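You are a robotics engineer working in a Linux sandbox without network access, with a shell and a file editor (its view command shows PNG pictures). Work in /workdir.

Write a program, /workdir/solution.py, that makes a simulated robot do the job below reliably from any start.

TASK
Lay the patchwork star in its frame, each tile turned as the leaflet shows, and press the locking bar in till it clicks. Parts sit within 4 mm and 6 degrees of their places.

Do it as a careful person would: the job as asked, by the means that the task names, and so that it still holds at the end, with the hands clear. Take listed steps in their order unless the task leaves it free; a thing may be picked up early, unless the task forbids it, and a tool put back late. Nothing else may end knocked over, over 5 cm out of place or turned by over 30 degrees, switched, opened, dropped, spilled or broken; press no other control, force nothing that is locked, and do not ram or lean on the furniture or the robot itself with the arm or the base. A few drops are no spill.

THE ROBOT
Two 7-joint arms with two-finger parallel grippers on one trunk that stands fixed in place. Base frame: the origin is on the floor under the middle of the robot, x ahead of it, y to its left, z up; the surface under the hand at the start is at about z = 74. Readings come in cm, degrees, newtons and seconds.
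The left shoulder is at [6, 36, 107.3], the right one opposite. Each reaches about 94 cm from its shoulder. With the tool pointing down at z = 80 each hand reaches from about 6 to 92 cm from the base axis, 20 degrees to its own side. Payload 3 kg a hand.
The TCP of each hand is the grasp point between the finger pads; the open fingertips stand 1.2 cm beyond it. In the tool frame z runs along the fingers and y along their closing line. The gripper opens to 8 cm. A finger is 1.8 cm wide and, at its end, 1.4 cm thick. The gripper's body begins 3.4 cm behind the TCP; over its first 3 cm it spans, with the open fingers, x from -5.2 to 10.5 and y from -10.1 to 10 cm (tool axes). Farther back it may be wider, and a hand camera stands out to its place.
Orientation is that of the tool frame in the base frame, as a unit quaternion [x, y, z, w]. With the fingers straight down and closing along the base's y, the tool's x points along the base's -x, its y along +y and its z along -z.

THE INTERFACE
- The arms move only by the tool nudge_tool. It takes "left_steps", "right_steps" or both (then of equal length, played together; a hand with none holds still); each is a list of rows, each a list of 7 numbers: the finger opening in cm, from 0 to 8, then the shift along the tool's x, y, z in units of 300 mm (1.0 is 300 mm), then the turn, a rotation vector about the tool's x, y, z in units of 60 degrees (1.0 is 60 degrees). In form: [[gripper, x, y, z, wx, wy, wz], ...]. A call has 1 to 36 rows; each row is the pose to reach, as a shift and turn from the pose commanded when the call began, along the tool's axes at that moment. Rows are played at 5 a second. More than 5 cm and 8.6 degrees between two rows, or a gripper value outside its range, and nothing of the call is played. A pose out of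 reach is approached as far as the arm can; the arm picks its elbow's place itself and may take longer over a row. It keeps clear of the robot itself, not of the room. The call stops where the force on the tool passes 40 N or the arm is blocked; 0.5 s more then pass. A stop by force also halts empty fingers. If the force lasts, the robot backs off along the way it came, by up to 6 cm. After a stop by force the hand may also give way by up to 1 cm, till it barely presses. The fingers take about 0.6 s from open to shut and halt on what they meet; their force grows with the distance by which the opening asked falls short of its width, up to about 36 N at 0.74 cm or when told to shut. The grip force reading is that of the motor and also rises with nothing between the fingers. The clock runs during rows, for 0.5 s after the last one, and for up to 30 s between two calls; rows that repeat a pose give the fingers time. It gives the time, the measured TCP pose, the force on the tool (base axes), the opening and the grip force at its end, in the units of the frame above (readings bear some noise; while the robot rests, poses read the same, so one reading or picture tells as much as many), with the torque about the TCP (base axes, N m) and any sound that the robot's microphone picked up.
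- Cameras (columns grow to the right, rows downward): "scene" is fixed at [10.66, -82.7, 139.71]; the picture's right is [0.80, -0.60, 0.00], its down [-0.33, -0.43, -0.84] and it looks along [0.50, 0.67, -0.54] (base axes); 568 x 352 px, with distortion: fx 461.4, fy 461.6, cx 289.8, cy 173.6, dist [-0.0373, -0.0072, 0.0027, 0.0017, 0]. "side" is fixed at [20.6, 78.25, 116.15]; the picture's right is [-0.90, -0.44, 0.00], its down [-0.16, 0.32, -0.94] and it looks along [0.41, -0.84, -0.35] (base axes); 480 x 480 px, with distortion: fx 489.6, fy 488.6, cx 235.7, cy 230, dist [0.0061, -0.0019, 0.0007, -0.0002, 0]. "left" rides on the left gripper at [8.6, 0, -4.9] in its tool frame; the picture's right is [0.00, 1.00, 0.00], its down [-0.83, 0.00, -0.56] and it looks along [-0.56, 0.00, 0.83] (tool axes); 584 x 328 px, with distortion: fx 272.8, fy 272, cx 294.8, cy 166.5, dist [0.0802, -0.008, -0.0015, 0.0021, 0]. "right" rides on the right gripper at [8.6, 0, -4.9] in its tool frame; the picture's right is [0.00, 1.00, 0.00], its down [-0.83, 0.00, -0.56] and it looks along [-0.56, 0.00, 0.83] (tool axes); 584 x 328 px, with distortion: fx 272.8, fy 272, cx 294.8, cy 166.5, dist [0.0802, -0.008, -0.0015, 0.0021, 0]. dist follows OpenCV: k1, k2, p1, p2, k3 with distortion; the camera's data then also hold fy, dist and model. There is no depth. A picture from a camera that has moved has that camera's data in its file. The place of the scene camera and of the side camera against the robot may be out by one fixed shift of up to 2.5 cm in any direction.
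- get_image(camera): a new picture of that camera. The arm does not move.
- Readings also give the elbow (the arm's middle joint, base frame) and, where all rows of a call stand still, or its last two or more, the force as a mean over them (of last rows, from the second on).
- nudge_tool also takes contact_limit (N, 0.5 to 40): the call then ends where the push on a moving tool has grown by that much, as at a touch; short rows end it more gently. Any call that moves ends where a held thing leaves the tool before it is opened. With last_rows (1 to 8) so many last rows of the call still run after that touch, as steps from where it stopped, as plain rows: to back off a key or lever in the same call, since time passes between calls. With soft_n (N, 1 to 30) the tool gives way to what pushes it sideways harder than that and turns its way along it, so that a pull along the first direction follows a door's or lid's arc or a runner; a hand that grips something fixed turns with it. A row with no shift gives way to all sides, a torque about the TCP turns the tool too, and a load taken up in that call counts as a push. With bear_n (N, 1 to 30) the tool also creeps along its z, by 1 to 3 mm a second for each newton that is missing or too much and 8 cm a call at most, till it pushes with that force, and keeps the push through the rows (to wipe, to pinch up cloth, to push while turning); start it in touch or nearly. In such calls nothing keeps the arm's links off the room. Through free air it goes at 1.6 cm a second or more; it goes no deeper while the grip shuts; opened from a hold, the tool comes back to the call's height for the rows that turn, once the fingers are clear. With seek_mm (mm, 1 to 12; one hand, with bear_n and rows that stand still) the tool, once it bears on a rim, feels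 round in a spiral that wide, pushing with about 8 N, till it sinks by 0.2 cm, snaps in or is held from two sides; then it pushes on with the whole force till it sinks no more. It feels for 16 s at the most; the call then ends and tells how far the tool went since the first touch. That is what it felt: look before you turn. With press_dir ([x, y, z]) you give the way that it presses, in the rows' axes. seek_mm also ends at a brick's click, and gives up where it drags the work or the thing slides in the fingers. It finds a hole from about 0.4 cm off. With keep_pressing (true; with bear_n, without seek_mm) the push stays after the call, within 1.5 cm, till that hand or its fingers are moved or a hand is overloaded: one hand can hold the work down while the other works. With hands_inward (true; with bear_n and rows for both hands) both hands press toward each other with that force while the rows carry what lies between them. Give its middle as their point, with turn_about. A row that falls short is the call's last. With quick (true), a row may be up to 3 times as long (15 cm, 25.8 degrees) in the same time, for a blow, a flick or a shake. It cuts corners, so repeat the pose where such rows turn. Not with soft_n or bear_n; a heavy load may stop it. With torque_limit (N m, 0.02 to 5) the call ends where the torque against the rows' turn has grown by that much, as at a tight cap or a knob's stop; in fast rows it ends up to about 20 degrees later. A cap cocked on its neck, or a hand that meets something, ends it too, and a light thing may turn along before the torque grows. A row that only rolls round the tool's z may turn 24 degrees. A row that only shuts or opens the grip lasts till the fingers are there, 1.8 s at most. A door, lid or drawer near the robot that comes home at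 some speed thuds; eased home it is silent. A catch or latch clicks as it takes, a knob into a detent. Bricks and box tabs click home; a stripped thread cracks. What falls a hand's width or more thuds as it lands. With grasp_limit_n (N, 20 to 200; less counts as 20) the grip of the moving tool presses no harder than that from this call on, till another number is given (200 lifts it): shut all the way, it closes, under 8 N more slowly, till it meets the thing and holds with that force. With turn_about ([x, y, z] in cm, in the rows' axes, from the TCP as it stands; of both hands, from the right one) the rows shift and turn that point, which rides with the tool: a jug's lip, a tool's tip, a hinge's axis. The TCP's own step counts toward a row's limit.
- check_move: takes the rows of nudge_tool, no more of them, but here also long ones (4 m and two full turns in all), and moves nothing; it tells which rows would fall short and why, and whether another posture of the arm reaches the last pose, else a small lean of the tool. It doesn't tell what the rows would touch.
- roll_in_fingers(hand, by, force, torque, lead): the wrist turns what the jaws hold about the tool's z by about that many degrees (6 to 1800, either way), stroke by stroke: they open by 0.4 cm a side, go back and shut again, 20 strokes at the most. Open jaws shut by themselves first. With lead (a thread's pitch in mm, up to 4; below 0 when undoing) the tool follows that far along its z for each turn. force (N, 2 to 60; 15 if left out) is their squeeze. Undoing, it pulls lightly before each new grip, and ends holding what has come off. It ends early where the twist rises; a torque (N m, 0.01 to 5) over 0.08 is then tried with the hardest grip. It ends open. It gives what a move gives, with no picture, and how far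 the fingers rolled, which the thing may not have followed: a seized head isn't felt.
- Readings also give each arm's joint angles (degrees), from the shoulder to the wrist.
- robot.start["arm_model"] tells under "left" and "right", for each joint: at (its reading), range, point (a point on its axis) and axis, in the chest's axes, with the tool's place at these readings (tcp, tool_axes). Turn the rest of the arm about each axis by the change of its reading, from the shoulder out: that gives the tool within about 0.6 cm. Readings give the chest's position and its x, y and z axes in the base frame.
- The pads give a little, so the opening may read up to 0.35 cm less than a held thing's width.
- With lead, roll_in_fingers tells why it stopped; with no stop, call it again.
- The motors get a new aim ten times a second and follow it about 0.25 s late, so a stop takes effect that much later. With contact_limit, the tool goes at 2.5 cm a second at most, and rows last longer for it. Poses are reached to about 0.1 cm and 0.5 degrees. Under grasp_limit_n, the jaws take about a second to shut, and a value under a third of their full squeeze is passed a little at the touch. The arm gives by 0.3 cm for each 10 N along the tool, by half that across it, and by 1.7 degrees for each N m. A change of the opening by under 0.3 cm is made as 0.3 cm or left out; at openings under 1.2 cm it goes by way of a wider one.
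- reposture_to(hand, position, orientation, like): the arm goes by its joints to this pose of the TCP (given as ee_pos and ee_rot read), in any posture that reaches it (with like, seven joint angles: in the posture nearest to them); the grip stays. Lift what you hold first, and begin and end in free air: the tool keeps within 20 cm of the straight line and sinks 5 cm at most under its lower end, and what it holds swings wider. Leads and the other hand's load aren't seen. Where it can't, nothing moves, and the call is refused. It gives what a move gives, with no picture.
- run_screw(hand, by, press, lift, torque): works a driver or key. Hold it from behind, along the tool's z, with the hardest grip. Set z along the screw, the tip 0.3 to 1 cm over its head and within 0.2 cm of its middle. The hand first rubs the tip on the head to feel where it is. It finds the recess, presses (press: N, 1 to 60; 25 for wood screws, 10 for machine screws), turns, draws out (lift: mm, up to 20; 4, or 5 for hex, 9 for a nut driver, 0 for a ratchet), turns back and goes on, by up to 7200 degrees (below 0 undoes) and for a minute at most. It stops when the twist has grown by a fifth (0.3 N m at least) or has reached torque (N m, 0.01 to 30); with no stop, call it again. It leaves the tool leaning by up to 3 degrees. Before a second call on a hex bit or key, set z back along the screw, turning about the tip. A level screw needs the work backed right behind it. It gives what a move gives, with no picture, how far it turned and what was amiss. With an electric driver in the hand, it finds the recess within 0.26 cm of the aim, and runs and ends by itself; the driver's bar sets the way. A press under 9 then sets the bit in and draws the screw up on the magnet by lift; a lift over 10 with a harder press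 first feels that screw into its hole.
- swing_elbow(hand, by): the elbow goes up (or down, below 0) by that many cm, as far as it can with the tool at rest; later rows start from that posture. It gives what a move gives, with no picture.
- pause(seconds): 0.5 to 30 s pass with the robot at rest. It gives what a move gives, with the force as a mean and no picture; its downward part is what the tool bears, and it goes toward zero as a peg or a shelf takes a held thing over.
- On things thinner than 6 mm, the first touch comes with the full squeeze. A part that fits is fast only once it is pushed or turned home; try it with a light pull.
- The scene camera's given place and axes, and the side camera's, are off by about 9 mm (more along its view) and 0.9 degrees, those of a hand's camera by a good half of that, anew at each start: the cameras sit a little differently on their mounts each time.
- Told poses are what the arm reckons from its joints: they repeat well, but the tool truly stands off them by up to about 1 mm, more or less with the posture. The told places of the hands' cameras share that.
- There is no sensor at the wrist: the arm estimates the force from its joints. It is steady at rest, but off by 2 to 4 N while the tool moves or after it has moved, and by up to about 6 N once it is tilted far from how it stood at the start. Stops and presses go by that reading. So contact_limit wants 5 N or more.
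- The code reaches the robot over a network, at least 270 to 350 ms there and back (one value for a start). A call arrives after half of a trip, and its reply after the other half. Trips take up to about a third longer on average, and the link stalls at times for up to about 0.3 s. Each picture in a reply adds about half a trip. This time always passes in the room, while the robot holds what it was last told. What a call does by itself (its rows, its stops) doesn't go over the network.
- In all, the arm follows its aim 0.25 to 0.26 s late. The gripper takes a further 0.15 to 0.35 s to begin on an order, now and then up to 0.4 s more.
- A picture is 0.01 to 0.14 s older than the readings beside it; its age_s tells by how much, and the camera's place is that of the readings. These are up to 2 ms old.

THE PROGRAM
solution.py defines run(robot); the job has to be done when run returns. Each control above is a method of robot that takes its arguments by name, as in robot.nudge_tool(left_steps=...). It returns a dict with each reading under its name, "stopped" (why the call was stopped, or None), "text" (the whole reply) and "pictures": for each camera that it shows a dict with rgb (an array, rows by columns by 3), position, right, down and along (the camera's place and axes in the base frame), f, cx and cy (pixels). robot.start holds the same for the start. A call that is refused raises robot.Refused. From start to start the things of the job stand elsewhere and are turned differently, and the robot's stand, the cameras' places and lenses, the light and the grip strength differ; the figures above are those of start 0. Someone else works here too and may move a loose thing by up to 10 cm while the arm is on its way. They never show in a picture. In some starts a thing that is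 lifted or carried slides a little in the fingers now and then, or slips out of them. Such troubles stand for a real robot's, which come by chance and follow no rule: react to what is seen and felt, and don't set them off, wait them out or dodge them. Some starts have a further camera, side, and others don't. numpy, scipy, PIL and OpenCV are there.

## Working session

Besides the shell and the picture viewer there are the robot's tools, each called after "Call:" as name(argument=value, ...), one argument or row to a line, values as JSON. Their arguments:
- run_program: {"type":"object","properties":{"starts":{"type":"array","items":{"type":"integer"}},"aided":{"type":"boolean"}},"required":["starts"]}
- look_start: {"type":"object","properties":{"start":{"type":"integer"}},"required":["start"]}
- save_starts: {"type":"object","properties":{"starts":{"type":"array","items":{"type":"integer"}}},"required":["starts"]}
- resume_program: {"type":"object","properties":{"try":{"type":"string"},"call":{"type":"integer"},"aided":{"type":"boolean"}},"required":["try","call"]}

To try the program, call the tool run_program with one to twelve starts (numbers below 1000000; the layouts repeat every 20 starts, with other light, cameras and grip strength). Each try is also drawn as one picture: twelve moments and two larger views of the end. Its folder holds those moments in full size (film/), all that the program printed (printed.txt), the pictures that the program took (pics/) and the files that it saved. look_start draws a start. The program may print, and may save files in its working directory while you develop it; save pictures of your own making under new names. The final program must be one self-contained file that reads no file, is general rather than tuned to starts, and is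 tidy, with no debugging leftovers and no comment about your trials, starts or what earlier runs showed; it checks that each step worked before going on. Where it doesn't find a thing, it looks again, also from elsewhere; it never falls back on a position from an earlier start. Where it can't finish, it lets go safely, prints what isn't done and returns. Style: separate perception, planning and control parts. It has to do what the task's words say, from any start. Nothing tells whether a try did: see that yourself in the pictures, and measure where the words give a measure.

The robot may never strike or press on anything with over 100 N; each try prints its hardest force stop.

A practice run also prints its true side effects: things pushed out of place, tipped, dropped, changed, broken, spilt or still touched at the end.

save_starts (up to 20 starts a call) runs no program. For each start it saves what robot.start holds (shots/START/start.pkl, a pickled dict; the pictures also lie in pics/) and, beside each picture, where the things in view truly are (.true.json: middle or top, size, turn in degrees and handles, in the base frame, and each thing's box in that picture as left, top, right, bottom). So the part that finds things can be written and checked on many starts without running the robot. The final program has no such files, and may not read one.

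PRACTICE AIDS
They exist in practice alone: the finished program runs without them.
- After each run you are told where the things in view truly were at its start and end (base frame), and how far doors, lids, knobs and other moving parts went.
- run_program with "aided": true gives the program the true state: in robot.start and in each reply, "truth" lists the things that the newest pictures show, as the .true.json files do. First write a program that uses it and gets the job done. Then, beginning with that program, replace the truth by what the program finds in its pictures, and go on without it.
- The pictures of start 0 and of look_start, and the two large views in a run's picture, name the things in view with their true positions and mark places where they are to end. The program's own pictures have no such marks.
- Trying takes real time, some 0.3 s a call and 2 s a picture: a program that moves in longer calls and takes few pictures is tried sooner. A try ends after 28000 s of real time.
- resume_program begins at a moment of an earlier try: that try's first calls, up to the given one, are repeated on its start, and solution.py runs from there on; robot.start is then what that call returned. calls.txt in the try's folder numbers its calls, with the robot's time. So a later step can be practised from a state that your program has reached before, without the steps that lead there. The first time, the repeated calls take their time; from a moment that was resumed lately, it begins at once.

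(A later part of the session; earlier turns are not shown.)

```bash
cd /workdir; cat dev/src/30* 
```

```text
# =============================================================================
# Perception: pictures, colours and edge fitting
# =============================================================================
def ramp(value, low, high):
    return np.clip((value - low) / (high - low), 0.0, 1.0)


def colour_shares(rgb, light):
    """Soft membership of white-balanced colours in the colours of the job."""
    r, g, b = (np.maximum(rgb[..., i], 1.0) for i in range(3))
    green, blue, bright = g / r, b / r, g / light
    hue = (g - b) / np.maximum(r - b, 1.0)
    return {
        "teal": ramp(green, 1.15, 1.45) * ramp(b / g, 0.6, 0.75),
        "magenta": ramp(green, 0.58, 0.45) * ramp(b / g, 0.95, 1.2) * ramp(r / light, 0.9, 1.3),
        "yellow": ramp(b / g, 0.50, 0.38) * ramp(green, 0.62, 0.70) * ramp(bright, 1.0, 1.4),
        "cream": (ramp(blue, 0.62, 0.70) * ramp(green, 1.15, 1.05) * ramp(green, 0.78, 0.85)
                  * ramp(bright, 1.45, 2.0)),
        "paper": ramp(blue, 0.68, 0.76) * ramp(green, 1.15, 1.05) * ramp(bright, 1.2, 1.5),
        "mat": (ramp(blue, 0.80, 0.88) * ramp(blue, 1.35, 1.25) * ramp(abs(g * g / (r * b) - 1), 0.2, 0.12)
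                * ramp(bright, 1.75, 1.45)),
        "beech": ramp(blue, 0.72, 0.60) * ramp(green, 0.55, 0.62) * ramp(b / g, 0.38, 0.48),
        "walnut": (ramp(hue, 0.50, 0.42) * ramp(hue, -0.1, 0.05) * ramp(blue, 0.88, 0.78)
                   * ramp(r / light, 1.9, 1.5)),
    }


class Camera:
    """What is known of one hand camera: its colour cast and its seat on the mount."""

    def __init__(self):
        self.correction = np.eye(4)
        self.greys = []

    def balance(self, rgb):
        """White-balance by the grey mat; also gives the mat's brightness in this light."""
        pixels = rgb[:int(0.75 * len(rgb)):4, ::4].reshape(-1, 3)
        r, g, b = np.maximum(pixels, 1.0).T
        grey = (b / r > 0.9) & (b / r < 1.45) & (abs(g * g / (r * b) - 1) < 0.1) & (g > 35) & (g < 150)
        if grey.mean() > 0.2:
            colour = np.median(pixels[grey], axis=0)
            self.greys.append(colour / colour[1])
        cast = np.median(self.greys, axis=0) if self.greys else np.array([0.97, 1.0, 1.03])
        wood = (b / r < 0.7) & (g / r > 0.62) & (g / r < 0.9)
        samples = np.concatenate([g[grey], g[wood] / 1.65])
        light = np.median(samples) if len(samples) > 200 else 80.0
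        return (rgb / cast).astype(np.float32), float(light)


class View:
    """An undistorted picture of a hand camera, with the place it was taken from."""

    def __init__(self, picture, camera, gap):
        self.camera = camera
        axes = np.column_stack([picture[k] for k in ("right", "down", "along")])
        self.told = pose(picture["position"], Rotation.from_matrix(axes).as_matrix())
        self.focal = np.array([picture["f"], picture.get("fy", picture["f"])], float)
        self.centre = np.array([picture["cx"], picture["cy"]], float)
        raw = np.asarray(picture["rgb"], np.float32)
        self.size = raw.shape[1::-1]
        lens = np.eye(3)
        lens[[0, 1], [0, 1]], lens[:2, 2] = self.focal, self.centre
        distortion = np.asarray(picture.get("dist", np.zeros(5)), float)
        us, vs = cv2.initUndistortRectifyMap(lens, distortion, None, lens, self.size, cv2.CV_32FC1)
        balanced, self.light = camera.balance(raw)
        straight = cv2.remap(balanced, us, vs, cv2.INTER_CUBIC, borderMode=cv2.BORDER_REPLICATE)
        self.rgb = cv2.GaussianBlur(straight, (0, 0), 0.7)
        self.inside = ((us > 1) & (us < self.size[0] - 2) & (vs > 1) & (vs < self.size[1] - 2)).astype(np.uint8)
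        self.free = self.inside.copy()
        for box in finger_boxes(gap):
            self.hide(box.moved(self.tool), 0.25)

    @property
    def pose(self):
        return self.told @ self.camera.correction

    @property
    def eye(self):
        return self.pose[:3, 3]

    @property
    def tool(self):
        return self.told @ inverse(CAMERA_MOUNT)

    def project(self, points):
        local = apply(inverse(self.pose), points)
        return self.centre + self.focal * local[..., :2] / np.maximum(local[..., 2:], 0.05)

    def rays(self, pixels):
        """Directions of pixels in the camera's axes."""
        flat = (pixels - self.centre) / self.focal
        return unit(np.concatenate([flat, np.ones_like(flat[..., :1])], axis=-1))

    def outline(self, box, margin):
        return cv2.convexHull(np.clip(self.project(box.corners(margin)), -9e3, 9e3).astype(np.int32))

    def hide(self, box, margin):
        cv2.fillConvexPoly(self.free, self.outline(box, margin), 0)

    def unmasked(self):
        """The same view with the fingers left in, for a look at what they hold."""
        view = copy.copy(self)
        view.free = self.inside
        return view

    def sample(self, pixels, image=None, method=cv2.INTER_LINEAR):
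        image = self.rgb if image is None else image
        grid = np.clip(pixels, -9e3, 9e3).astype(np.float32).reshape(-1, pixels.shape[-2], 2)
        return cv2.remap(image, grid, None, method).reshape(pixels.shape[:-1] + image.shape[2:])

    def shows(self, points, blockers=()):
        """Which of the points lie in the picture, behind neither fingers nor blockers."""
        seen = self.sample(self.project(points), self.free, cv2.INTER_NEAREST) > 0
        for box in blockers:
            seen &= ~box.blocks(self.eye, points)
        return seen

    def colours_at(self, points, shade=1.0):
        return colour_shares(self.sample(self.project(points)), self.light * shade)

    def shade_at(self, point):
        """The share of the light that may be left at a point, the hand being so near."""
        return 0.5 + 0.5 * ramp(np.linalg.norm(point - self.tool[:3, 3]), 6.0, 18.0)

    def pixels_per_cm(self, point):
        return self.focal[0] / np.linalg.norm(point - self.eye)


@dataclass
class Sighting:
    """Points on a thing's edges, each seen to lie in a plane through the camera."""
    view: View
    points: np.ndarray
    normals: np.ndarray
    edge_ids: np.ndarray
    tried: int

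    def errors(self, thing_pose):
        """Each point's miss in pixels, and how it changes with the poses of thing and camera."""
        camera = self.view.pose
        placed = apply(thing_pose, self.points)
        local = apply(inverse(camera), placed)
        normals = self.normals * (self.view.focal[0] / np.linalg.norm(local, axis=1))[:, None]
        in_base = normals @ camera[:3, :3].T
        by_thing = np.hstack([in_base, np.cross(placed - thing_pose[:3, 3], in_base)])
        by_camera = -np.hstack([normals, np.cross(local, normals)])
        return (normals * local).sum(1), by_thing, by_camera


@dataclass
class Edge:
    """A straight edge of a thing. `inward` points into the face that `likeness` rates."""
    start: np.ndarray
    end: np.ndarray
    inward: np.ndarray
    likeness: object


def like_colour(colour):
    scale = 0.12 * np.linalg.norm(colour) + 6.0
    return lambda rgb: scale / (scale + np.linalg.norm(rgb - colour, axis=-1))


def like_share(view, colour):
    return lambda rgb: colour_shares(rgb, view.light)[colour]


def like_face(view, p, points, blockers=()):
    """Likeness to the colour that the view shows at these points of a thing."""
    placed = apply(p, points)
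    seen = view.shows(placed, blockers)
    if seen.sum() < 3:
        return None
    return like_colour(np.median(view.sample(view.project(placed[seen])), axis=0))


def box_edges(half, eye):
    """A box's edges as seen from the eye: (start, end, inward, face normal, on the outline)."""
    axes = np.eye(3)
    for run in range(3):
        i, j = (k for k in range(3) if k != run)
        for si, sj in itertools.product((-1, 1), repeat=2):
            middle = si * half[i] * axes[i] + sj * half[j] * axes[j]
            normals = (si * axes[i], sj * axes[j])
            facing = [unit(eye - middle) @ n for n in normals]
            front = int(np.argmax(facing))
            if facing[front] > 0.1:
                yield (middle - half[run] * axes[run], middle + half[run] * axes[run],
                       -normals[1 - front], normals[front], facing[1 - front] < 0.03)


PROFILE_STEP = 0.5
EDGE_PIECES, PIECE_SAMPLES = 4, 7


def trace_edge(view, thing_pose, edge, reach, blockers=()):
    """Look for an edge within `reach` pixels of where the pose puts it.

    Gives how many pieces of it were in sight, and for each piece that was
    found the point on the thing and the plane in which the camera sees it.
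    """
    shares = np.linspace(0.1, 0.9, EDGE_PIECES * PIECE_SAMPLES)
    own = edge.start + shares[:, None] * (edge.end - edge.start)
    points = apply(thing_pose, own)
    pixels = view.project(points)
    seen = view.shows(points, blockers)
    whole = seen.reshape(EDGE_PIECES, -1).all(1)
    if not whole.any():
        return 0, []
    first, last = np.flatnonzero(seen)[[0, -1]]
    along = unit(pixels[last] - pixels[first])
    outward = np.array([along[1], -along[0]])
    inner = view.project(apply(thing_pose, own[first] + 0.2 * edge.inward))
    if (inner - pixels[first]) @ outward > 0:
        outward = -outward

    span = int((reach + 4.5) / PROFILE_STEP)
    offsets = np.arange(-span, span + 1) * PROFILE_STEP
    grid = pixels[:, None] + offsets[:, None] * outward
    like = edge.likeness(view.sample(grid))
    fall = np.zeros_like(like)
    fall[:, 4:-4] = like[:, :-8] - like[:, 8:]
    fall *= view.sample(grid, view.free, cv2.INTER_NEAREST) * seen[:, None]
    ends = np.arange(9, len(offsets) - 9)
    place = np.clip((np.arange(len(own)) - first) / (last - first), 0, 1)
    lines = ends[:, None, None] * (1 - place) + ends[None, :, None] * place
    scores = fall[np.arange(len(own)), np.rint(lines).astype(int)].sum(-1) / seen.sum()
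    best = np.unravel_index(np.argmax(scores), scores.shape)
    if scores[best] < 0.08:
        return whole.sum(), []

    coarse = pixels + ((lines[best] - span) * PROFILE_STEP)[:, None] * outward
    near = np.arange(-8, 9) * PROFILE_STEP
    profiles = view.sample(coarse[:, None] + near[:, None] * outward)
    profiles = np.median(profiles.reshape(EDGE_PIECES, PIECE_SAMPLES, len(near), 3), axis=1)
    steep = np.linalg.norm(profiles[:, 3:] - profiles[:, :-3], axis=-1)
    direction = view.pose[:3, :3].T @ thing_pose[:3, :3] @ (edge.end - edge.start)
    found = []
    for piece in np.flatnonzero(whole):
        peak = 1 + np.argmax(steep[piece, 1:-1])
        before, top, after = steep[piece, peak - 1:peak + 2]
        if top < 5.0 or top < max(before, after):
            continue
        fraction = 0.5 * (before - after) / min(before - 2 * top + after, -1e-6)
        middle = piece * PIECE_SAMPLES + PIECE_SAMPLES // 2
        pixel = coarse[middle] + (near[0] + (peak + 1.5 + fraction) * PROFILE_STEP) * outward
        found.append((own[middle], unit(np.cross(view.rays(pixel), direction))))
    return whole.sum(), found


def sight(view, thing_pose, edges, reach_cm, blockers=()):
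    reach = np.clip(reach_cm * view.pixels_per_cm(thing_pose[:3, 3]), 2.0, 18.0)
    points, normals, ids, tried = [], [], [], 0
    for number, edge in enumerate(edges):
        pieces, found = trace_edge(view, thing_pose, edge, reach, blockers)
        tried += pieces
        for point, normal in found:
            points.append(point)
            normals.append(normal)
            ids.append(number)
    return Sighting(view, np.reshape(points, (-1, 3)), np.reshape(normals, (-1, 3)),
                    np.array(ids, int), tried)


def stepped(p, step):
    """A pose shifted by step[:3] and turned about its origin by step[3:] (radians)."""
    return pose(p[:3, 3] + step[:3], cv2.Rodrigues(step[3:])[0] @ p[:3, :3])


def offset_from(prior, p):
    return np.concatenate([p[:3, 3] - prior[:3, 3],
                           Rotation.from_matrix(p[:3, :3] @ prior[:3, :3].T).as_rotvec()])


def stiffness(spread):
    """Weights of a prior with these spreads (cm along, degrees about the base axes)."""
    return np.diag(1.0 / np.concatenate([spread[:3], np.radians(spread[3:])]) ** 2)


PIXEL_NOISE = 0.35
FREE = np.array([3.0, 3.0, 1.0, 25.0, 25.0, 40.0])
FLAT = np.array([3.0, 3.0, 0.02, 0.05, 0.05, 40.0])


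def robust_weights(errors, width):
    return 1.0 / (1.0 + (errors / width) ** 2) / PIXEL_NOISE ** 2


def solve_pose(start, sightings, prior, weights):
    """The pose that best explains the sightings, held loosely to a prior pose."""
    p = start
    for width in (6.0, 3.0, 1.5, 1.0, 0.8, 0.8):
        normal, slope = weights.copy(), weights @ offset_from(prior, p)
        for sighting in sightings:
            errors, jacobian, _ = sighting.errors(p)
            weighted = jacobian.T * robust_weights(errors, width)
            normal += weighted @ jacobian
            slope += weighted @ errors
        p = stepped(p, -np.linalg.solve(normal, slope))
    return p


@dataclass
class Fit:
    pose: np.ndarray
    sightings: list

    def misses(self):
        return np.abs(np.concatenate([s.errors(self.pose)[0] for s in self.sightings] + [[]]))

    def hits(self):
        return int((self.misses() < 1.2).sum())

    def support(self):
        """The share of the edges in sight that were found where the pose puts them."""
        return self.hits() / max(sum(s.tried for s in self.sightings), 1)


def fit_edges(views, start, edges_of, spread, reaches, blockers=()):
    """Fit a thing's pose to its edges, narrowing the search from round to round."""
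    weights = stiffness(spread) if np.ndim(spread) == 1 else spread
    p, sightings = start, []
    for reach in reaches:
        sightings = [sight(view, p, edges_of(view, p), reach, blockers) for view in views]
        p = solve_pose(p, sightings, start, weights)
    return Fit(p, sightings)


class Plan:
    """A level plane of the room as a picture: rows run along x, columns along y."""

    def __init__(self, xs, ys, z, cell):
        self.cell = cell
        gx, gy = np.meshgrid(np.arange(*xs, cell), np.arange(*ys, cell), indexing="ij")
        self.points = np.stack([gx, gy, np.full_like(gx, z)], axis=-1)

    def shares(self, view, blockers=(), steepest=62.0):
        """Colour shares on the plane, and where the view shows it from well above."""
        seen = view.shows(self.points, blockers)
        seen &= unit(view.eye - self.points)[..., 2] > math.cos(math.radians(steepest))
        shares = view.colours_at(self.points)
        return {k: (v * seen).astype(np.float32) for k, v in shares.items()}, seen.astype(np.float32)

    def mosaic(self, views, colour, blockers=(), steepest=62.0):
        """One colour's share on the plane as the mean over views, and where any view shows it."""
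        total, count = np.zeros((2,) + self.points.shape[:2], np.float32)
        for view in views:
            shares, seen = self.shares(view, blockers, steepest)
            total += shares[colour]
            count += seen
        return total / np.maximum(count, 1), (count > 0).astype(np.float32)

    def patches(self, share, narrowest):
        """The pose and half sizes of the rectangle round each patch of a colour, the largest first."""
        kernel = np.ones((2 * int(narrowest / self.cell) + 1,) * 2, np.uint8)
        mask = cv2.morphologyEx((share > 0.5).astype(np.uint8), cv2.MORPH_OPEN, kernel)
        _, labels, stats, _ = cv2.connectedComponentsWithStats(mask)
        for label in 1 + np.argsort(-stats[1:, cv2.CC_STAT_AREA]):
            points = self.points[labels == label]
            middle, size, angle = cv2.minAreaRect(points[:, :2].astype(np.float32))
            yield level_pose((*middle, points[0, 2]), angle), (np.array(size) + self.cell) / 2

    def best_match(self, mosaic, radius, yaws, stencils):
        """The level pose at which the colour best fills one stencil and avoids another."""
        share, seen = mosaic
        best = (0.0, None)
        for yaw in yaws:
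            inside, outside = stencils(*self.stencil_axes(radius, yaw))
            score = (mean_under(share, inside) / np.maximum(mean_under(seen, inside), 0.7)
                     - mean_under(share, outside) / np.maximum(mean_under(seen, outside), 0.3))
            cell = np.unravel_index(np.argmax(score), score.shape)
            if score[cell] > best[0]:
                best = (score[cell], level_pose(self.points[cell], yaw))
        return best

    def stencil_axes(self, radius, yaw):
        """The coordinates of a square stencil's cells in axes turned by yaw."""
        steps = np.arange(-int(radius / self.cell), int(radius / self.cell) + 1) * self.cell
        gx, gy = np.meshgrid(steps, steps, indexing="ij")
        c, s = math.cos(math.radians(yaw)), math.sin(math.radians(yaw))
        return c * gx + s * gy, c * gy - s * gx


def mean_under(image, stencil):
    kernel = stencil.astype(np.float32) / stencil.sum()
    return cv2.filter2D(image, -1, kernel, borderType=cv2.BORDER_CONSTANT)
```

```bash
cd /workdir; cat dev/src/32* dev/src/34* dev/src/36*
```

```text
# =============================================================================
# Perception: tiles
# =============================================================================
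@dataclass(eq=False)
class Tile:
    kind: str
    pose: np.ndarray
    half = TILE_HALF

    def box(self):
        return Box(self.pose, self.half)


def face_points(sign):
    """Points inside the tile's first (sign 1) or second (sign -1) triangle."""
    steps = np.linspace(-1.75, 1.75, 9)
    return np.array([(a, b, TILE_HALF[2]) for a in steps for b in steps if sign * (a + b) > 0.6])


FACE_POINTS = (face_points(1), face_points(-1))
SURROUND = np.array([rotation(Z, a) @ (2.6, b, TILE_HALF[2])
                     for a in (0, 90, 180, 270) for b in np.linspace(-1.8, 1.8, 7)])


def tile_edges(kind):
    """The edges of a tile's top, each rated by the colour that the view shows beside it."""
    def edges_of(view, p):
        corners = np.array([(1, -1, 1), (1, 1, 1), (-1, 1, 1), (-1, -1, 1)]) * TILE_HALF
        likeness = []
        for points, colour in zip(FACE_POINTS, TILE_COLOURS[kind]):
            placed = apply(p, points)
            seen = view.shows(placed)
            if seen.sum() < 4:
                return []
            rgb = view.sample(view.project(placed[seen]))
            share = colour_shares(rgb, view.light * view.shade_at(p[:3, 3]))[colour]
            likeness.append(like_colour(np.median(rgb[share >= 0.8 * share.max()], axis=0)))
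        edges = [Edge(corners[i], corners[(i + 1) % 4], inward, likeness[i // 2])
                 for i, inward in enumerate((-X, -Y, X, Y))]
        if kind != "plain":
            edges.append(Edge(corners[0], corners[2], -unit(X + Y), likeness[1]))
        return edges
    return edges_of


def print_match(view, kind, p, blockers=()):
    """How well a tile's top shows the colours of its kind; None if it is out of sight."""
    matches = []
    for points, colour in zip(FACE_POINTS, TILE_COLOURS[kind]):
        placed = apply(p, points)
        seen = view.shows(placed, blockers)
        if seen.sum() < 6:
            return None
        matches.append(view.colours_at(placed[seen], view.shade_at(p[:3, 3]))[colour].mean())
    return min(matches)


def spot_tiles(view, xs, ys, top_z, blockers=()):
    """Rough places of tiles in one view, by matching their prints on a level plane."""
    plan = Plan(xs, ys, top_z, 0.3)
    shares, seen = plan.shares(view, blockers)
    colours = ("cream", "teal", "magenta", "yellow")
    radius = np.hypot(*plan.stencil_axes(4.3, 0))
    filled = mean_under(np.max([shares[k] for k in colours], axis=0), radius < 2.0)
    cells = np.nonzero((filled > 0.5) & (mean_under(seen, radius < 2.7) > 0.9))
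    patches = {k: np.lib.stride_tricks.sliding_window_view(np.pad(shares[k], len(radius) // 2), radius.shape)
               [cells].reshape(-1, radius.size) for k in colours}
    options, scores = [], []
    for yaw in range(0, 90, 10):
        a, b = (c.ravel() for c in plan.stencil_axes(4.3, yaw))
        size = np.maximum(abs(a), abs(b))
        halves = [(size < 2.05) & (d > 0.2) for d in (a + b, b - a, -a - b, a - b)]
        stencils = np.array(halves + [(size > 2.35) & (size < 3.0)], np.float32).T
        means = {k: (patches[k] @ stencils / stencils.sum(0)).T for k in colours}
        for kind, (first, second) in TILE_COLOURS.items():
            around = (means[first][4] + means[second][4]) / 2
            for quarter in range(1 if kind == "plain" else 4):
                one, two = means[first][quarter], means[second][(quarter + 2) % 4]
                scores.append((one + two) / 4 + np.minimum(one, two) / 2 - around)
                options.append((kind, yaw + 90 * quarter))
    best, choice, points = np.max(scores, axis=0), np.argmax(scores, axis=0), plan.points[cells]
    spots = []
    while best.max(initial=0) > 0.35:
        cell = np.argmax(best)
        kind, yaw = options[choice[cell]]
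        spots.append(Tile(kind, level_pose(points[cell] - TILE_HALF[2] * Z, yaw)))
        best[np.linalg.norm(points - points[cell], axis=1) < 3.4] = 0
    return spots


def fit_tile(view, tile, spread=FREE, reaches=(0.8, 0.4, 0.15), blockers=()):
    return fit_edges([view], tile.pose, tile_edges(tile.kind), spread, reaches, blockers)


def shows_tile(view, p, blockers=()):
    """Whether a tile at this pose has its whole top in the picture and turned to the camera."""
    corners = apply(p, CUBE_CORNERS[1::2] * (TILE_HALF + [0.1, 0.1, 0]))
    return view.shows(corners, blockers).all() and unit(view.eye - p[:3, 3]) @ p[:3, 2] > 0.45


def confirms(view, kind, fit):
    """Whether edges and print bear out a loose tile; a plain one must stand out all round."""
    if kind == "plain" and view.colours_at(apply(fit.pose, SURROUND))["cream"].mean() > 0.3:
        return False
    return (fit.support() >= 0.75 and fit.hits() >= 11
            and (print_match(view, kind, fit.pose) or 0) > 0.55)


def detect_tiles(view, xs, ys, top_z, blockers=()):
    """The tiles that one view shows whole, each with the fit of its edges."""
    found = []
    for spot in spot_tiles(view, xs, ys, top_z, blockers):
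        fit = fit_tile(view, spot)
        if not confirms(view, spot.kind, fit):
            fit = fit_tile(view, Tile(spot.kind, fit.pose))
        if confirms(view, spot.kind, fit) and shows_tile(view, fit.pose):
            found.append((Tile(spot.kind, fit.pose), fit))
    return found


def turned_like(tile, p):
    """A tile's pose; of a plain tile's four equal poses, the one nearest to p."""
    turns = (0, 90, 180, 270) if tile.kind == "plain" else (0,)
    return min((tile.pose @ turn(Z, a) for a in turns), key=lambda q: separation(q, p)[1])


def squared(p, axis, direction):
    """The pose turned the least that lays one of its axes along a direction, either way."""
    own = p[:3, axis]
    swing = np.cross(own, direction * np.sign(own @ direction))
    angle = math.degrees(math.asin(min(np.linalg.norm(swing), 1.0)))
    return pose(p[:3, 3], rotation(unit(swing), angle) @ p[:3, :3])


def held_tile_edges(kind):
    """The edges of a tile's top, and the outline of the felt sides that face the camera."""
    def edges_of(view, p):
        edges = tile_edges(kind)(view, p)
        for start, end, inward, normal, on_outline in box_edges(TILE_HALF, apply(inverse(p), view.eye)):
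            if on_outline and not normal[2] and min(start[2], end[2]) < 0:
                likeness = like_face(view, p, np.linspace(start, end, 9)[1:-1] + 0.8 * inward)
                if likeness:
                    edges.append(Edge(start, end, inward, likeness))
        return edges
    return edges_of


def in_tool_axes(tool, spread):
    """Weights of a prior whose spreads are given in the tool's axes."""
    to_tool = np.kron(np.eye(2), tool[:3, :3].T)
    return to_tool.T @ stiffness(np.array(spread)) @ to_tool


def measure_held(view, kind, expected):
    """A tile's pose between the fingers, in the tool's axes; None if the view doesn't bear out any."""
    view, tool = view.unmasked(), view.tool
    flush = squared(expected, int(np.argmax(abs(expected[1, :2]))), Y)
    flush[1, 3] = 0.0

    def fit_from(start, spread=(0.4, 0.05, 0.3, 0.5, 6.0, 0.5), reaches=(0.5, 0.25, 0.12)):
        return fit_edges([view], tool @ start, held_tile_edges(kind), in_tool_axes(tool, spread), reaches)

    best = fit_from(flush, reaches=(0.25, 0.12))
    x, _, z = (inverse(tool) @ best.pose - flush)[:3, 3]
    unmoved = abs(x) < 0.4 and abs(z) < 0.22 and separation(tool @ flush, best.pose)[1] < 5
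    if unmoved and best.support() > 0.68 and best.hits() >= 13:
        return shift(x=x / 2) @ flush
    fits = [best] + [fit_from(shift(z=slid) @ turn(Y, swung) @ flush) for slid in (0, 0.5) for swung in (0, -12, 12)]
    if separation(flush, expected)[1] > 3:
        fits += [fit_from(blend(flush, expected, share), (0.5, 0.1, 0.4, 4.0, 6.0, 8.0)) for share in (0.5, 1.0)]
    best = max(fits, key=Fit.hits)
    return inverse(tool) @ best.pose if best.hits() >= 10 and best.support() > 0.6 else None
# =============================================================================
# Perception: frame, leaflet, mat, tray and rests
# =============================================================================
def frame_lines():
    """The top edges of the walls and the floor's open edge: (start, end, inward)."""
    near, inner, outer, top = FRAME_NEAR, FRAME_INNER, FRAME_OUTER, FRAME_WALL
    lines = [((outer, -outer, top), (outer, outer, top), -X),
             ((inner, -inner, top), (inner, inner, top), X),
             ((near, -inner, 0), (near, 0, 0), X), ((near, 0, 0), (near, inner, 0), X)]
    for side in (-1, 1):
        for a, b in ((near, 0), (0, inner)):
            lines.append(((a, side * outer, top), (b, side * outer, top), -side * Y))
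            lines.append(((a, side * inner, top), (b, side * inner, top), side * Y))
        lines.append(((near, side * inner, top), (near, side * outer, top), X))
    return [(np.array(a, float), np.array(b, float), inward) for a, b, inward in lines]


def hole_lines(y):
    """A hole's rim as a ring of short edges."""
    ring = [(HOLE_X, y, 0) + 1.04 * HOLE_RADIUS * rotation(Z, angle) @ X for angle in range(0, 361, 45)]
    return [(a, b, unit((a + b) / 2 - (HOLE_X, y, 0))) for a, b in zip(ring, ring[1:])]


def frame_edges(blockers):
    def edges_of(view, p):
        edges, lines = [], frame_lines()
        for y in (-PEG_X, PEG_X):
            if view.pixels_per_cm(apply(p, (HOLE_X, y, 0))) > 22:
                lines += hole_lines(y)
        for start, end, inward in lines:
            beside = np.linspace(start, end, 12)[1:-1] + 0.4 * inward
            likeness = like_face(view, p, beside, blockers)
            if likeness:
                edges.append(Edge(start, end, inward, likeness))
        return edges
    return edges_of


def spot_frame(views, xs, ys, floor_z, blockers=()):
    """The frame's rough pose: a square of wood with the mat all round it."""
    plan = Plan(xs, ys, floor_z + FRAME_WALL / 2, 0.35)

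    def stencils(a, b):
        beyond = np.maximum(np.maximum(a, abs(b)) - FRAME_OUTER, FRAME_NEAR - a)
        return (beyond < 0) & (beyond > -1.3), (beyond > 0.2) & (beyond < 1.6)

    score, p = plan.best_match(plan.mosaic(views, "beech", blockers), 17.0, np.arange(-30, 31, 2), stencils)
    return p @ shift(z=-FRAME_WALL / 2) if score > 0.45 else None


def fit_frame(views, start, spread=FLAT, reaches=(0.5, 0.25, 0.1), blockers=()):
    return fit_edges(views, start, frame_edges(blockers), spread, reaches, blockers)


def find_leaflet(views, xs, ys, table_z):
    """The leaflet's pose, from the foot line of its paper and then its side edges."""
    plan = Plan(xs, ys, table_z + MAT_THICKNESS, 0.5)
    half = LEAFLET_WIDTH / 2

    def stencils(a, b):
        before = (a < -0.5) & (a > -2.5) & (abs(b) < half)
        beside = (a > -0.5) & (a < 2.0) & (abs(b) > half + 0.5) & (abs(b) < half + 6)
        return (a > 0) & (a < 1.5) & (abs(b) < half), before | beside

    score, p = plan.best_match(plan.mosaic(views, "paper"), 28.0, np.arange(-20, 21, 2), stencils)
    if score < 0.45:
        return None

    def edges_of(view, _):
        up = rotation(Y, LEAFLET_LEAN) @ Z
        return [Edge(side * half * Y + low * up, side * half * Y + (low + 7) * up, -side * Y,
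                     like_share(view, "paper")) for side in (-1, 1) for low in (1, 8)]

    spread = np.array([0.5, 1.0, 0.02, 0.05, 0.05, 1.5])
    return fit_edges(views, p @ shift(x=0.7, z=-MAT_THICKNESS), edges_of, spread, (1.5, 0.6)).pose


def upright_box(patch, height, margin=0.0):
    """The box of a given height whose top is a patch."""
    return Box(patch[0] @ shift(z=-height / 2), np.append(patch[1] + margin, height / 2))


def find_mat(views, xs, ys, table_z, blockers=()):
    plan = Plan(xs, ys, table_z + MAT_THICKNESS, 0.25)
    patch = next(plan.patches(plan.mosaic(views, "mat", blockers, 50.0)[0], 0.6), None)
    return patch and upright_box(patch, MAT_THICKNESS)


def find_tray(views, xs, ys, table_z, blockers=()):
    plan = Plan(xs, ys, table_z + TRAY_HEIGHT / 2, 0.5)
    patch = next(plan.patches(plan.mosaic(views, "magenta", blockers)[0], 2.5), None)
    return patch and upright_box(patch, TRAY_HEIGHT, 1.2).moved(shift(z=TRAY_HEIGHT / 2))


def find_rests(views, mat, known):
    """The small blocks on the mat that are none of the known things: the bar's rests."""
    corners = mat.corners()
    xs, ys, zs = np.stack([corners.min(0), corners.max(0)], axis=1)
    plan = Plan(xs, ys, zs[1] + REST_HEIGHT, 0.2)
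    grey, seen = plan.mosaic(views, "mat", [Box(box.pose, box.half + 0.3) for box in known], 45.0)
    on_mat = (abs(apply(inverse(mat.pose), plan.points)) < mat.half - 0.6)[..., :2].all(-1)
    return [upright_box(patch, REST_HEIGHT, 0.1) for patch in plan.patches((1 - grey) * seen * on_mat, 0.3)
            if 0.45 < patch[1].min() and patch[1].max() < 2.2]


# =============================================================================
# Perception: the locking bar
# =============================================================================
UNSEEN_PEGS = 0.15   # the evidence for pegs on a side that no view shows


@dataclass(eq=False)
class Bar:
    pose: np.ndarray
    half = BAR_HALF

    def box(self):
        return Box(self.pose, self.half)

    def pegs(self):
        half = np.array([PEG_RADIUS, PEG_RADIUS, PEG_LENGTH / 2])
        return [Box(self.pose @ shift(x, 0, -BAR_HALF[2] - half[2]), half) for x in (-PEG_X, PEG_X)]

    def boxes(self):
        return [self.box()] + self.pegs()


def bar_edges(with_ridges):
    def edges_of(view, p):
        edges = []
        for start, end, inward, _, on_outline in box_edges(BAR_HALF, apply(inverse(p), view.eye)):
            parts = 2 if np.linalg.norm(end - start) > 5 else 1
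            stops = np.linspace(start, end, parts + 1)
            for a, b in zip(stops, stops[1:]):
                if on_outline:
                    edges.append(Edge(a, b, inward, like_share(view, "walnut")))
                elif with_ridges:
                    likeness = like_face(view, p, np.linspace(a, b, 9)[1:-1] + 0.35 * inward)
                    if likeness:
                        edges.append(Edge(a, b, inward, likeness))
        return edges
    return edges_of


def spot_bar(views, xs, ys, z, blockers=()):
    """The bar's rough place, taken to lie level: a strip of dark wood of its length."""
    plan = Plan(xs, ys, z, 0.35)

    def stencils(a, b):
        inside = (abs(a) < BAR_HALF[0]) & (abs(b) < 0.8)
        flanks = (abs(a) < BAR_HALF[0]) & (abs(b) > 2.2) & (abs(b) < 3.0)
        tips = (abs(a) > BAR_HALF[0] + 0.7) & (abs(a) < BAR_HALF[0] + 2.5) & (abs(b) < 1.5)
        return inside, flanks | tips

    score, p = plan.best_match(plan.mosaic(views, "walnut", blockers), 12.0, np.arange(-90, 90, 3), stencils)
    return p if score > 0.45 else None


def peg_points(p):
    """Points on the outer part of each peg's axis."""
    return [apply(p, [(x, 0, -BAR_HALF[2] - PEG_LENGTH * k) for k in (0.5, 0.75, 1.0)]) for x in (-PEG_X, PEG_X)]


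def peg_evidence(views, p, blockers=()):
    """How much the spots where the pegs would show differ from the same spots further along the bar."""
    body = [Box(p, BAR_HALF), *blockers]
    contrasts = [UNSEEN_PEGS]
    for view in views:
        for points in peg_points(p):
            trio = np.stack([points + k * 1.1 * p[:3, 0] for k in (0, -1, 1)])
            seen = view.shows(trio, body).all(0)
            if seen.any():
                peg, before, after = np.log(view.sample(view.project(trio[:, seen])) + 8.0)
                apart = np.minimum(np.linalg.norm(peg - before, axis=1), np.linalg.norm(peg - after, axis=1))
                contrasts.append(min(np.mean(apart - 0.5 * np.linalg.norm(before - after, axis=1)), 0.6))
    return np.mean(contrasts)


def fit_bar(views, start, spread, reaches=(0.3, 0.12), blockers=()):
    return fit_edges(views, start, bar_edges(True), spread, reaches, blockers)


def locate_bar(views, rough, blockers=()):
    """The bar's pose from several views: its outline, then its roll, then the side with the pegs."""
    outline = bar_edges(False)
    coarse = fit_edges(views, rough, outline, np.array([1, 1, 1, 8, 8, 8.0]), (1.0, 0.6), blockers).pose
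    rolled = [fit_edges(views, coarse @ turn(X, roll), outline, FREE, (0.5, 0.3), blockers).pose
              for roll in range(0, 180, 30)]
    best = max((fit_bar(views, p, FREE, blockers=blockers) for p in rolled), key=Fit.hits)
    if best.support() < 0.5 or best.hits() < 20:
        return None
    sides = [best.pose @ turn(X, roll) for roll in (0, 90, 180, 270)]
    return fit_bar(views, max(sides, key=lambda p: peg_evidence(views, p, blockers)), FREE, blockers=blockers).pose


def views_of_bar(views, p, blockers):
    along = apply(p, np.linspace(-X, X, 17) * BAR_HALF)
    return [view for view in views if view.shows(along, blockers).mean() > 0.5]


def confirms_bar(view, fit):
    """Whether the edges and the dark wood between them bear out the bar."""
    along = apply(fit.pose, np.linspace(-X, X, 35) * BAR_HALF)
    seen = along[view.shows(along)]
    return (len(seen) > 2 and fit.hits() >= 6 and fit.support() > 0.5
            and view.colours_at(seen)["walnut"].mean() > 0.5)


def fit_held_bar(view, expected, spread=(0.5, 0.1, 0.15, 0.3, 2.0, 0.7)):
    """The bar's fit between the fingers, starting from its expected pose in the tool."""
    weights = in_tool_axes(view.tool, spread)
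    starts = [view.tool @ turn(Y, swung) @ expected for swung in (0, -5, 5)]
    return max((fit_bar([view], start, weights, (0.5, 0.25, 0.1)) for start in starts), key=Fit.hits)
```

```bash
cd /workdir; cat dev/src/38* dev/src/50*
```

```text
# =============================================================================
# Perception: the scene as the pictures have shown it so far
# =============================================================================
SEARCH_XS, SEARCH_YS = (30.0, 105.0), (-80.0, 65.0)
TRACKING = np.array([0.6, 0.6, 0.3, 4.0, 4.0, 8.0])
FRAME_TRACKING = np.array([0.2, 0.2, 0.02, 0.05, 0.05, 0.6])
FRAME_FLOOR = Box.spanning((FRAME_NEAR, FRAME_INNER), (-FRAME_INNER, FRAME_INNER), (-FRAME_BASE, 0))


def window(point, radius):
    return (point[0] - radius, point[0] + radius), (point[1] - radius, point[1] + radius)


class Scene:
    def __init__(self):
        self.table_z = TABLE_Z
        self.frame = self.leaflet = self.mat = self.tray = self.bar = None
        self.rests = []
        self.loose = []
        self.laid = {}

    @property
    def tile_top_z(self):
        return self.table_z + MAT_THICKNESS + TILE_HEIGHT

    @property
    def floor_z(self):
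        return self.table_z + MAT_THICKNESS + FRAME_BASE

    def laid_boxes(self):
        return [Box(self.frame @ p, TILE_HALF) for p in self.laid.values()]

    def leaflet_boxes(self):
        return [] if self.leaflet is None else leaflet_boxes(self.leaflet)

    def screens(self):
        """What hides the table from the cameras, and may itself look like tiles."""
        return self.leaflet_boxes() + self.laid_boxes()

    def blockers(self):
        bar = [] if self.bar is None else [Box(self.bar.pose, BAR_HALF + 0.2)]
        return self.screens() + bar + [tile.box() for tile in self.loose]

    def room(self, without=None, more=()):
        """Everything that a hand has to keep clear of."""
        boxes = [Box.spanning((0, 200), (-200, 200), (self.table_z - 10, self.table_z)), *self.rests, *more]
        boxes += [box for box in (self.mat, self.tray) if box is not None]
        boxes += [Box(box.pose, box.half + 0.6) for box in self.leaflet_boxes()]
        if self.frame is not None:
            boxes += frame_boxes(self.frame) + self.laid_boxes()
        if self.bar is not None:
            boxes += self.bar.pegs() if without is self.bar else self.bar.boxes()
        return Solids(boxes + [tile.box() for tile in self.loose if tile is not without])

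    def ground(self, point, radius=0.0):
        """The height of the level surface under a disc; None where it spans a step."""
        for box, rim in ((FRAME_FLOOR.moved(self.frame), FRAME_OUTER - FRAME_INNER), (self.mat, 0.0)):
            beyond = (abs(apply(inverse(box.pose), point)) - box.half)[:2].max()
            if beyond <= -radius:
                return box.pose[2, 3] + box.half[2]
            if beyond < radius + rim:
                return None
        return self.table_z

    def find_fixtures(self, views):
        """Find the frame, the leaflet, the mat and the tray; tells whether frame and mat are known."""
        rough = spot_frame(views, SEARCH_XS, (-45, 45), self.floor_z)
        if rough is None:
            return False
        self.frame = fit_frame(views, rough, reaches=(1.0, 0.5, 0.25, 0.1), blockers=self.blockers()).pose
        x, y = self.frame[:2, 3]
        leaflet = find_leaflet(views, (x + 8, x + 28), (y - 45, y + 45), self.table_z)
        self.leaflet = self.leaflet if leaflet is None else leaflet
        self.mat = find_mat(views, SEARCH_XS, SEARCH_YS, self.table_z, self.screens()) or self.mat
        self.tray = find_tray(views, SEARCH_XS, SEARCH_YS, self.table_z, self.screens()) or self.tray
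        return self.mat is not None

    def find_rests(self, views):
        self.rests = find_rests(views, self.mat, self.blockers() + frame_boxes(self.frame))

    def find_bar(self, views, xs=SEARCH_XS, ys=SEARCH_YS):
        """Find the bar on the table, or else on top of the frame; tells whether its whole pose is known."""
        for z in (self.table_z + 2.0, self.floor_z + 2.0):
            rough = spot_bar(views, xs, ys, z, self.leaflet_boxes())
            if rough is not None:
                self.bar = Bar(rough)
                return self.locate_bar(views)
        self.bar = None
        return False

    def locate_bar(self, views):
        blockers = self.screens() + [tile.box() for tile in self.loose]
        located = locate_bar(views_of_bar(views, self.bar.pose, blockers), self.bar.pose, blockers)
        if located is not None:
            self.bar.pose = located
        return located is not None

    def find_tiles(self, views, cameras):
        """Find the loose tiles in many views and, by them, the seats of the cameras."""
        sightings = gather_tiles(views, SEARCH_XS, SEARCH_YS, self.tile_top_z, self.screens())
        sightings = {tile: seen for tile, seen in sightings.items() if self.is_plausible(tile)}
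        if cameras:
            self.table_z = calibrate(sightings, cameras, self.table_z)
        self.loose = list(sightings)
        for tile in self.loose:
            if len(sightings[tile]) == 1 or not cameras:
                self.settle(tile, sightings[tile][0].view)

    def is_plausible(self, tile):
        return -0.9 < tile.pose[2, 3] - TILE_HALF[2] - self.table_z < 6.0 and tilt_of(tile.pose) < 55

    def settle(self, tile, view):
        """One view leaves a tile's distance unsure: bring it to rest on what is under it."""
        middle = tile.pose[:3, 3]
        way = (middle - view.eye) / (middle - view.eye)[2]
        ground = self.ground(middle)
        if ground is not None and tilt_of(tile.pose) < 6 and abs(ground + TILE_HALF[2] - middle[2]) < 0.8:
            flat = level_pose(middle + way * (ground + TILE_HALF[2] - middle[2]), yaw_of(tile.pose))
            fit = fit_tile(view, Tile(tile.kind, flat), FLAT, (0.3, 0.15))
            if fit.support() > 0.85:
                tile.pose = fit.pose
                return
        corners = tile.box().corners()
        lowest = corners[np.argmin(corners[:, 2])]
        ground = self.ground(lowest, 0.6)
        if ground is not None and tilt_of(tile.pose) > 8 and abs(ground - lowest[2]) < 0.6:
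            tile.pose = shift(*(way * (ground - lowest[2]))) @ tile.pose

    def track_tile(self, tile, view):
        """Bring a tile's pose up to date; False if the view doesn't show it there."""
        for spread in (FLAT, TRACKING) if tilt_of(tile.pose) < 0.5 else (TRACKING,):
            fit = fit_tile(view, tile, spread)
            if confirms(view, tile.kind, fit):
                tile.pose = fit.pose
                if spread is not FLAT:
                    self.settle(tile, view)
                return True
        return False

    def update_tiles(self, view, around, radius):
        """Bring the loose tiles near a point up to date with a view."""
        unseen, seen = [], []
        for tile in list(self.loose):
            near = np.linalg.norm((tile.pose[:3, 3] - around)[:2]) < radius
            if not near or not shows_tile(view, tile.pose, self.screens()):
                unseen.append(tile)
            elif self.track_tile(tile, view):
                seen.append(tile)
            else:
                self.loose.remove(tile)
        known = self.screens() + [tile.box() for tile in seen]
        found = [tile for tile, _ in detect_tiles(view, *window(around, radius + 4), self.tile_top_z, known)]
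        for tile in filter(self.is_plausible, found + self.tiles_on_top(view)):
            def distance(other):
                return np.linalg.norm((other.pose - tile.pose)[:3, 3])
            if any(distance(other) < 1.7 for other in seen):
                continue
            self.settle(tile, view)
            rivals = [other for other in unseen if other in self.loose
                      and (distance(other) < 3.0 or other.kind == tile.kind and self.missing(tile.kind) <= 0)]
            if rivals:
                self.loose.remove(min(rivals, key=distance))
            self.loose.append(tile)
            seen.append(tile)

    def tiles_on_top(self, view):
        """Missing tiles that have come to lie on the laid ones, or lean on them."""
        if not self.laid or all(self.missing(kind) <= 0 for kind in TILE_COLOURS):
            return []
        found = detect_tiles(view, *window(self.frame[:3, 3], FRAME_OUTER + 5), self.floor_z + 1.7 * TILE_HEIGHT)
        return [tile for tile, _ in found
                if self.missing(tile.kind) > 0 and tile.pose[2, 3] > self.floor_z + TILE_HALF[2] + 0.6]

    def missing(self, kind):
        """How many tiles of a kind are neither laid nor known to lie about."""
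        return (sum(cell.kind == kind and cell not in self.laid for cell in CELLS)
                - sum(tile.kind == kind for tile in self.loose))

    def track_frame(self, views):
        """Refine the frame's pose; False if the views show that it isn't there any more."""
        start = level_pose((*self.frame[:2, 3], self.floor_z), yaw_of(self.frame))
        for spread, reaches in ((FRAME_TRACKING, (0.3, 0.12)), (FLAT, (1.0, 0.5, 0.25, 0.12))):
            fit = fit_frame(views, start, spread, reaches, self.blockers())
            if sum(sighting.tried for sighting in fit.sightings) < 8:
                return True
            if fit.support() > 0.6:
                self.frame = level_pose((*fit.pose[:2, 3], self.floor_z), yaw_of(fit.pose))
                return True
        return fit.support() > 0.45

    def measure_laid(self, view, cell, expected):
        """A tile's pose in the frame, looked for near an expected one; None if it isn't there."""
        fit = fit_tile(view, Tile(cell.kind, self.frame @ expected), FLAT, (0.7, 0.3, 0.12))
        if fit.hits() >= 6 and (print_match(view, cell.kind, fit.pose) or 0) > 0.55:
            return inverse(self.frame) @ fit.pose
        return None


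# =============================================================================
# Planning: reach, routes and views
# =============================================================================
OUTWARD = {"left": 1, "right": -1}
ROW_LENGTH, ROW_TURN = 4.0, 8.0


class Reach:
    """A plain model of one arm: how far it stretches and how far its wrist rolls."""

    def __init__(self, start, side):
        model = start["arm_model"][side]
        chest = pose(start["chest position"], np.array(start["chest axes"]).T)
        joints = apply(chest, model["point"])
        tool = chest @ pose(model["tcp"], np.array(model["tool_axes"]).T)
        wrist = apply(inverse(tool), joints[5])
        self.shoulder = joints[0]
        self.length = np.linalg.norm(joints[3] - joints[0]) + np.linalg.norm(joints[5] - joints[3])
        self.wrist_back, self.wrist_offset = -wrist[2], np.linalg.norm(wrist[:2])
        sense = -np.sign(chest[:3, :3] @ model["axis"][6] @ tool[:3, 2])
        self.rolls = np.sort(sense * np.array(model["range"][6]))

    def posture(self, p):
        """The stretch from shoulder to wrist, and the wrist's roll, for a tool pose."""
        way = apply(p, -self.wrist_back * Z) - self.shoulder
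        outward = unit(way - (way @ p[:3, 2]) * p[:3, 2])
        roll = math.degrees(math.atan2(-outward @ p[:3, 1], -outward @ p[:3, 0]))
        middle = self.rolls.mean()
        return np.linalg.norm(way - self.wrist_offset * outward), middle + wrap(roll - middle)

    def allows(self, p, slack=1.0):
        stretch, roll = self.posture(p)
        return (stretch < self.length - 0.8 * slack
                and self.rolls[0] + 4 * slack < roll < self.rolls[1] - 4 * slack)

    def heading(self, point):
        return math.degrees(math.atan2(point[1] - self.shoulder[1], point[0] - self.shoulder[0]))

    def coordinates(self, p):
        """Position, tilt and yaw of a tool pose, with the yaw counted the way the wrist turns."""
        swing = np.cross(-Z, p[:3, 2])
        tilt = unit(swing) * math.degrees(math.atan2(np.linalg.norm(swing), -p[2, 2]))
        yaw = yaw_of(rotation(tilt, -1.0) @ p[:3, :3] @ rotation(Y, 180))
        guess = self.heading(p[:3, 3]) + self.posture(p)[1]
        return np.concatenate([p[:3, 3], tilt, [guess + wrap(yaw - guess)]])

    def line(self, start, goal):
        """Poses from start to goal that keep the wrist within its range."""
        a, b = self.coordinates(start), self.coordinates(goal)
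        count = max(np.linalg.norm((b - a)[:3]) / ROW_LENGTH, np.linalg.norm((b - a)[3:]) / ROW_TURN)
        return [pose(c[:3], rotation(c[3:6], 1.0) @ tool_down(c[:3], c[6])[:3, :3])
                for c in np.linspace(a, b, int(1.05 * count) + 2)[1:]]


def find_route(reach, hand, room, start, goal):
    """A clear way for the hand between two poses: direct, or raised and drawn back."""
    margin = min(0.7, hand.gap(room, start), hand.gap(room, goal)) - 0.1
    for up, back in ((0, 0), (1.5, 0), (4, 0), (1.5, 6), (4, 12), (10, 6), (10, 20)):
        aside = shift(x=-back, z=up)
        stops = [start, aside @ start, aside @ goal, goal] if up else [start, goal]
        path = [p for a, b in zip(stops, stops[1:]) for p in reach.line(a, b)]
        halfway = [blend(a, b, 0.5) for a, b in zip([start] + path, path)]
        if (all(reach.allows(p, 0.0) for p in path)
                and all(hand.gap(room, p) >= margin for p in path + halfway)):
            return path
    return None


def viewing_pose(target, distance, yaw, lean):
    """The tool pose whose camera has the target in the part of its picture free of fingers."""
    tool = tool_down((0, 0, 0), yaw, lean)
    spot = apply(tool @ CAMERA_MOUNT, distance * unit(Z - 0.08 * Y))
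    return shift(*(np.asarray(target) - spot)) @ tool


def viewing_poses(reach, room, target, distance, yaws, leans):
    """Those of the views of a target that are within reach and clear of the room."""
    hand = Solids(hand_boxes(WIDE_OPEN))
    poses = (viewing_pose(target, distance, yaw, lean) for yaw in yaws for lean in leans)
    return (p for p in poses if reach.allows(p) and hand.gap(room, p) > 1.5)
```

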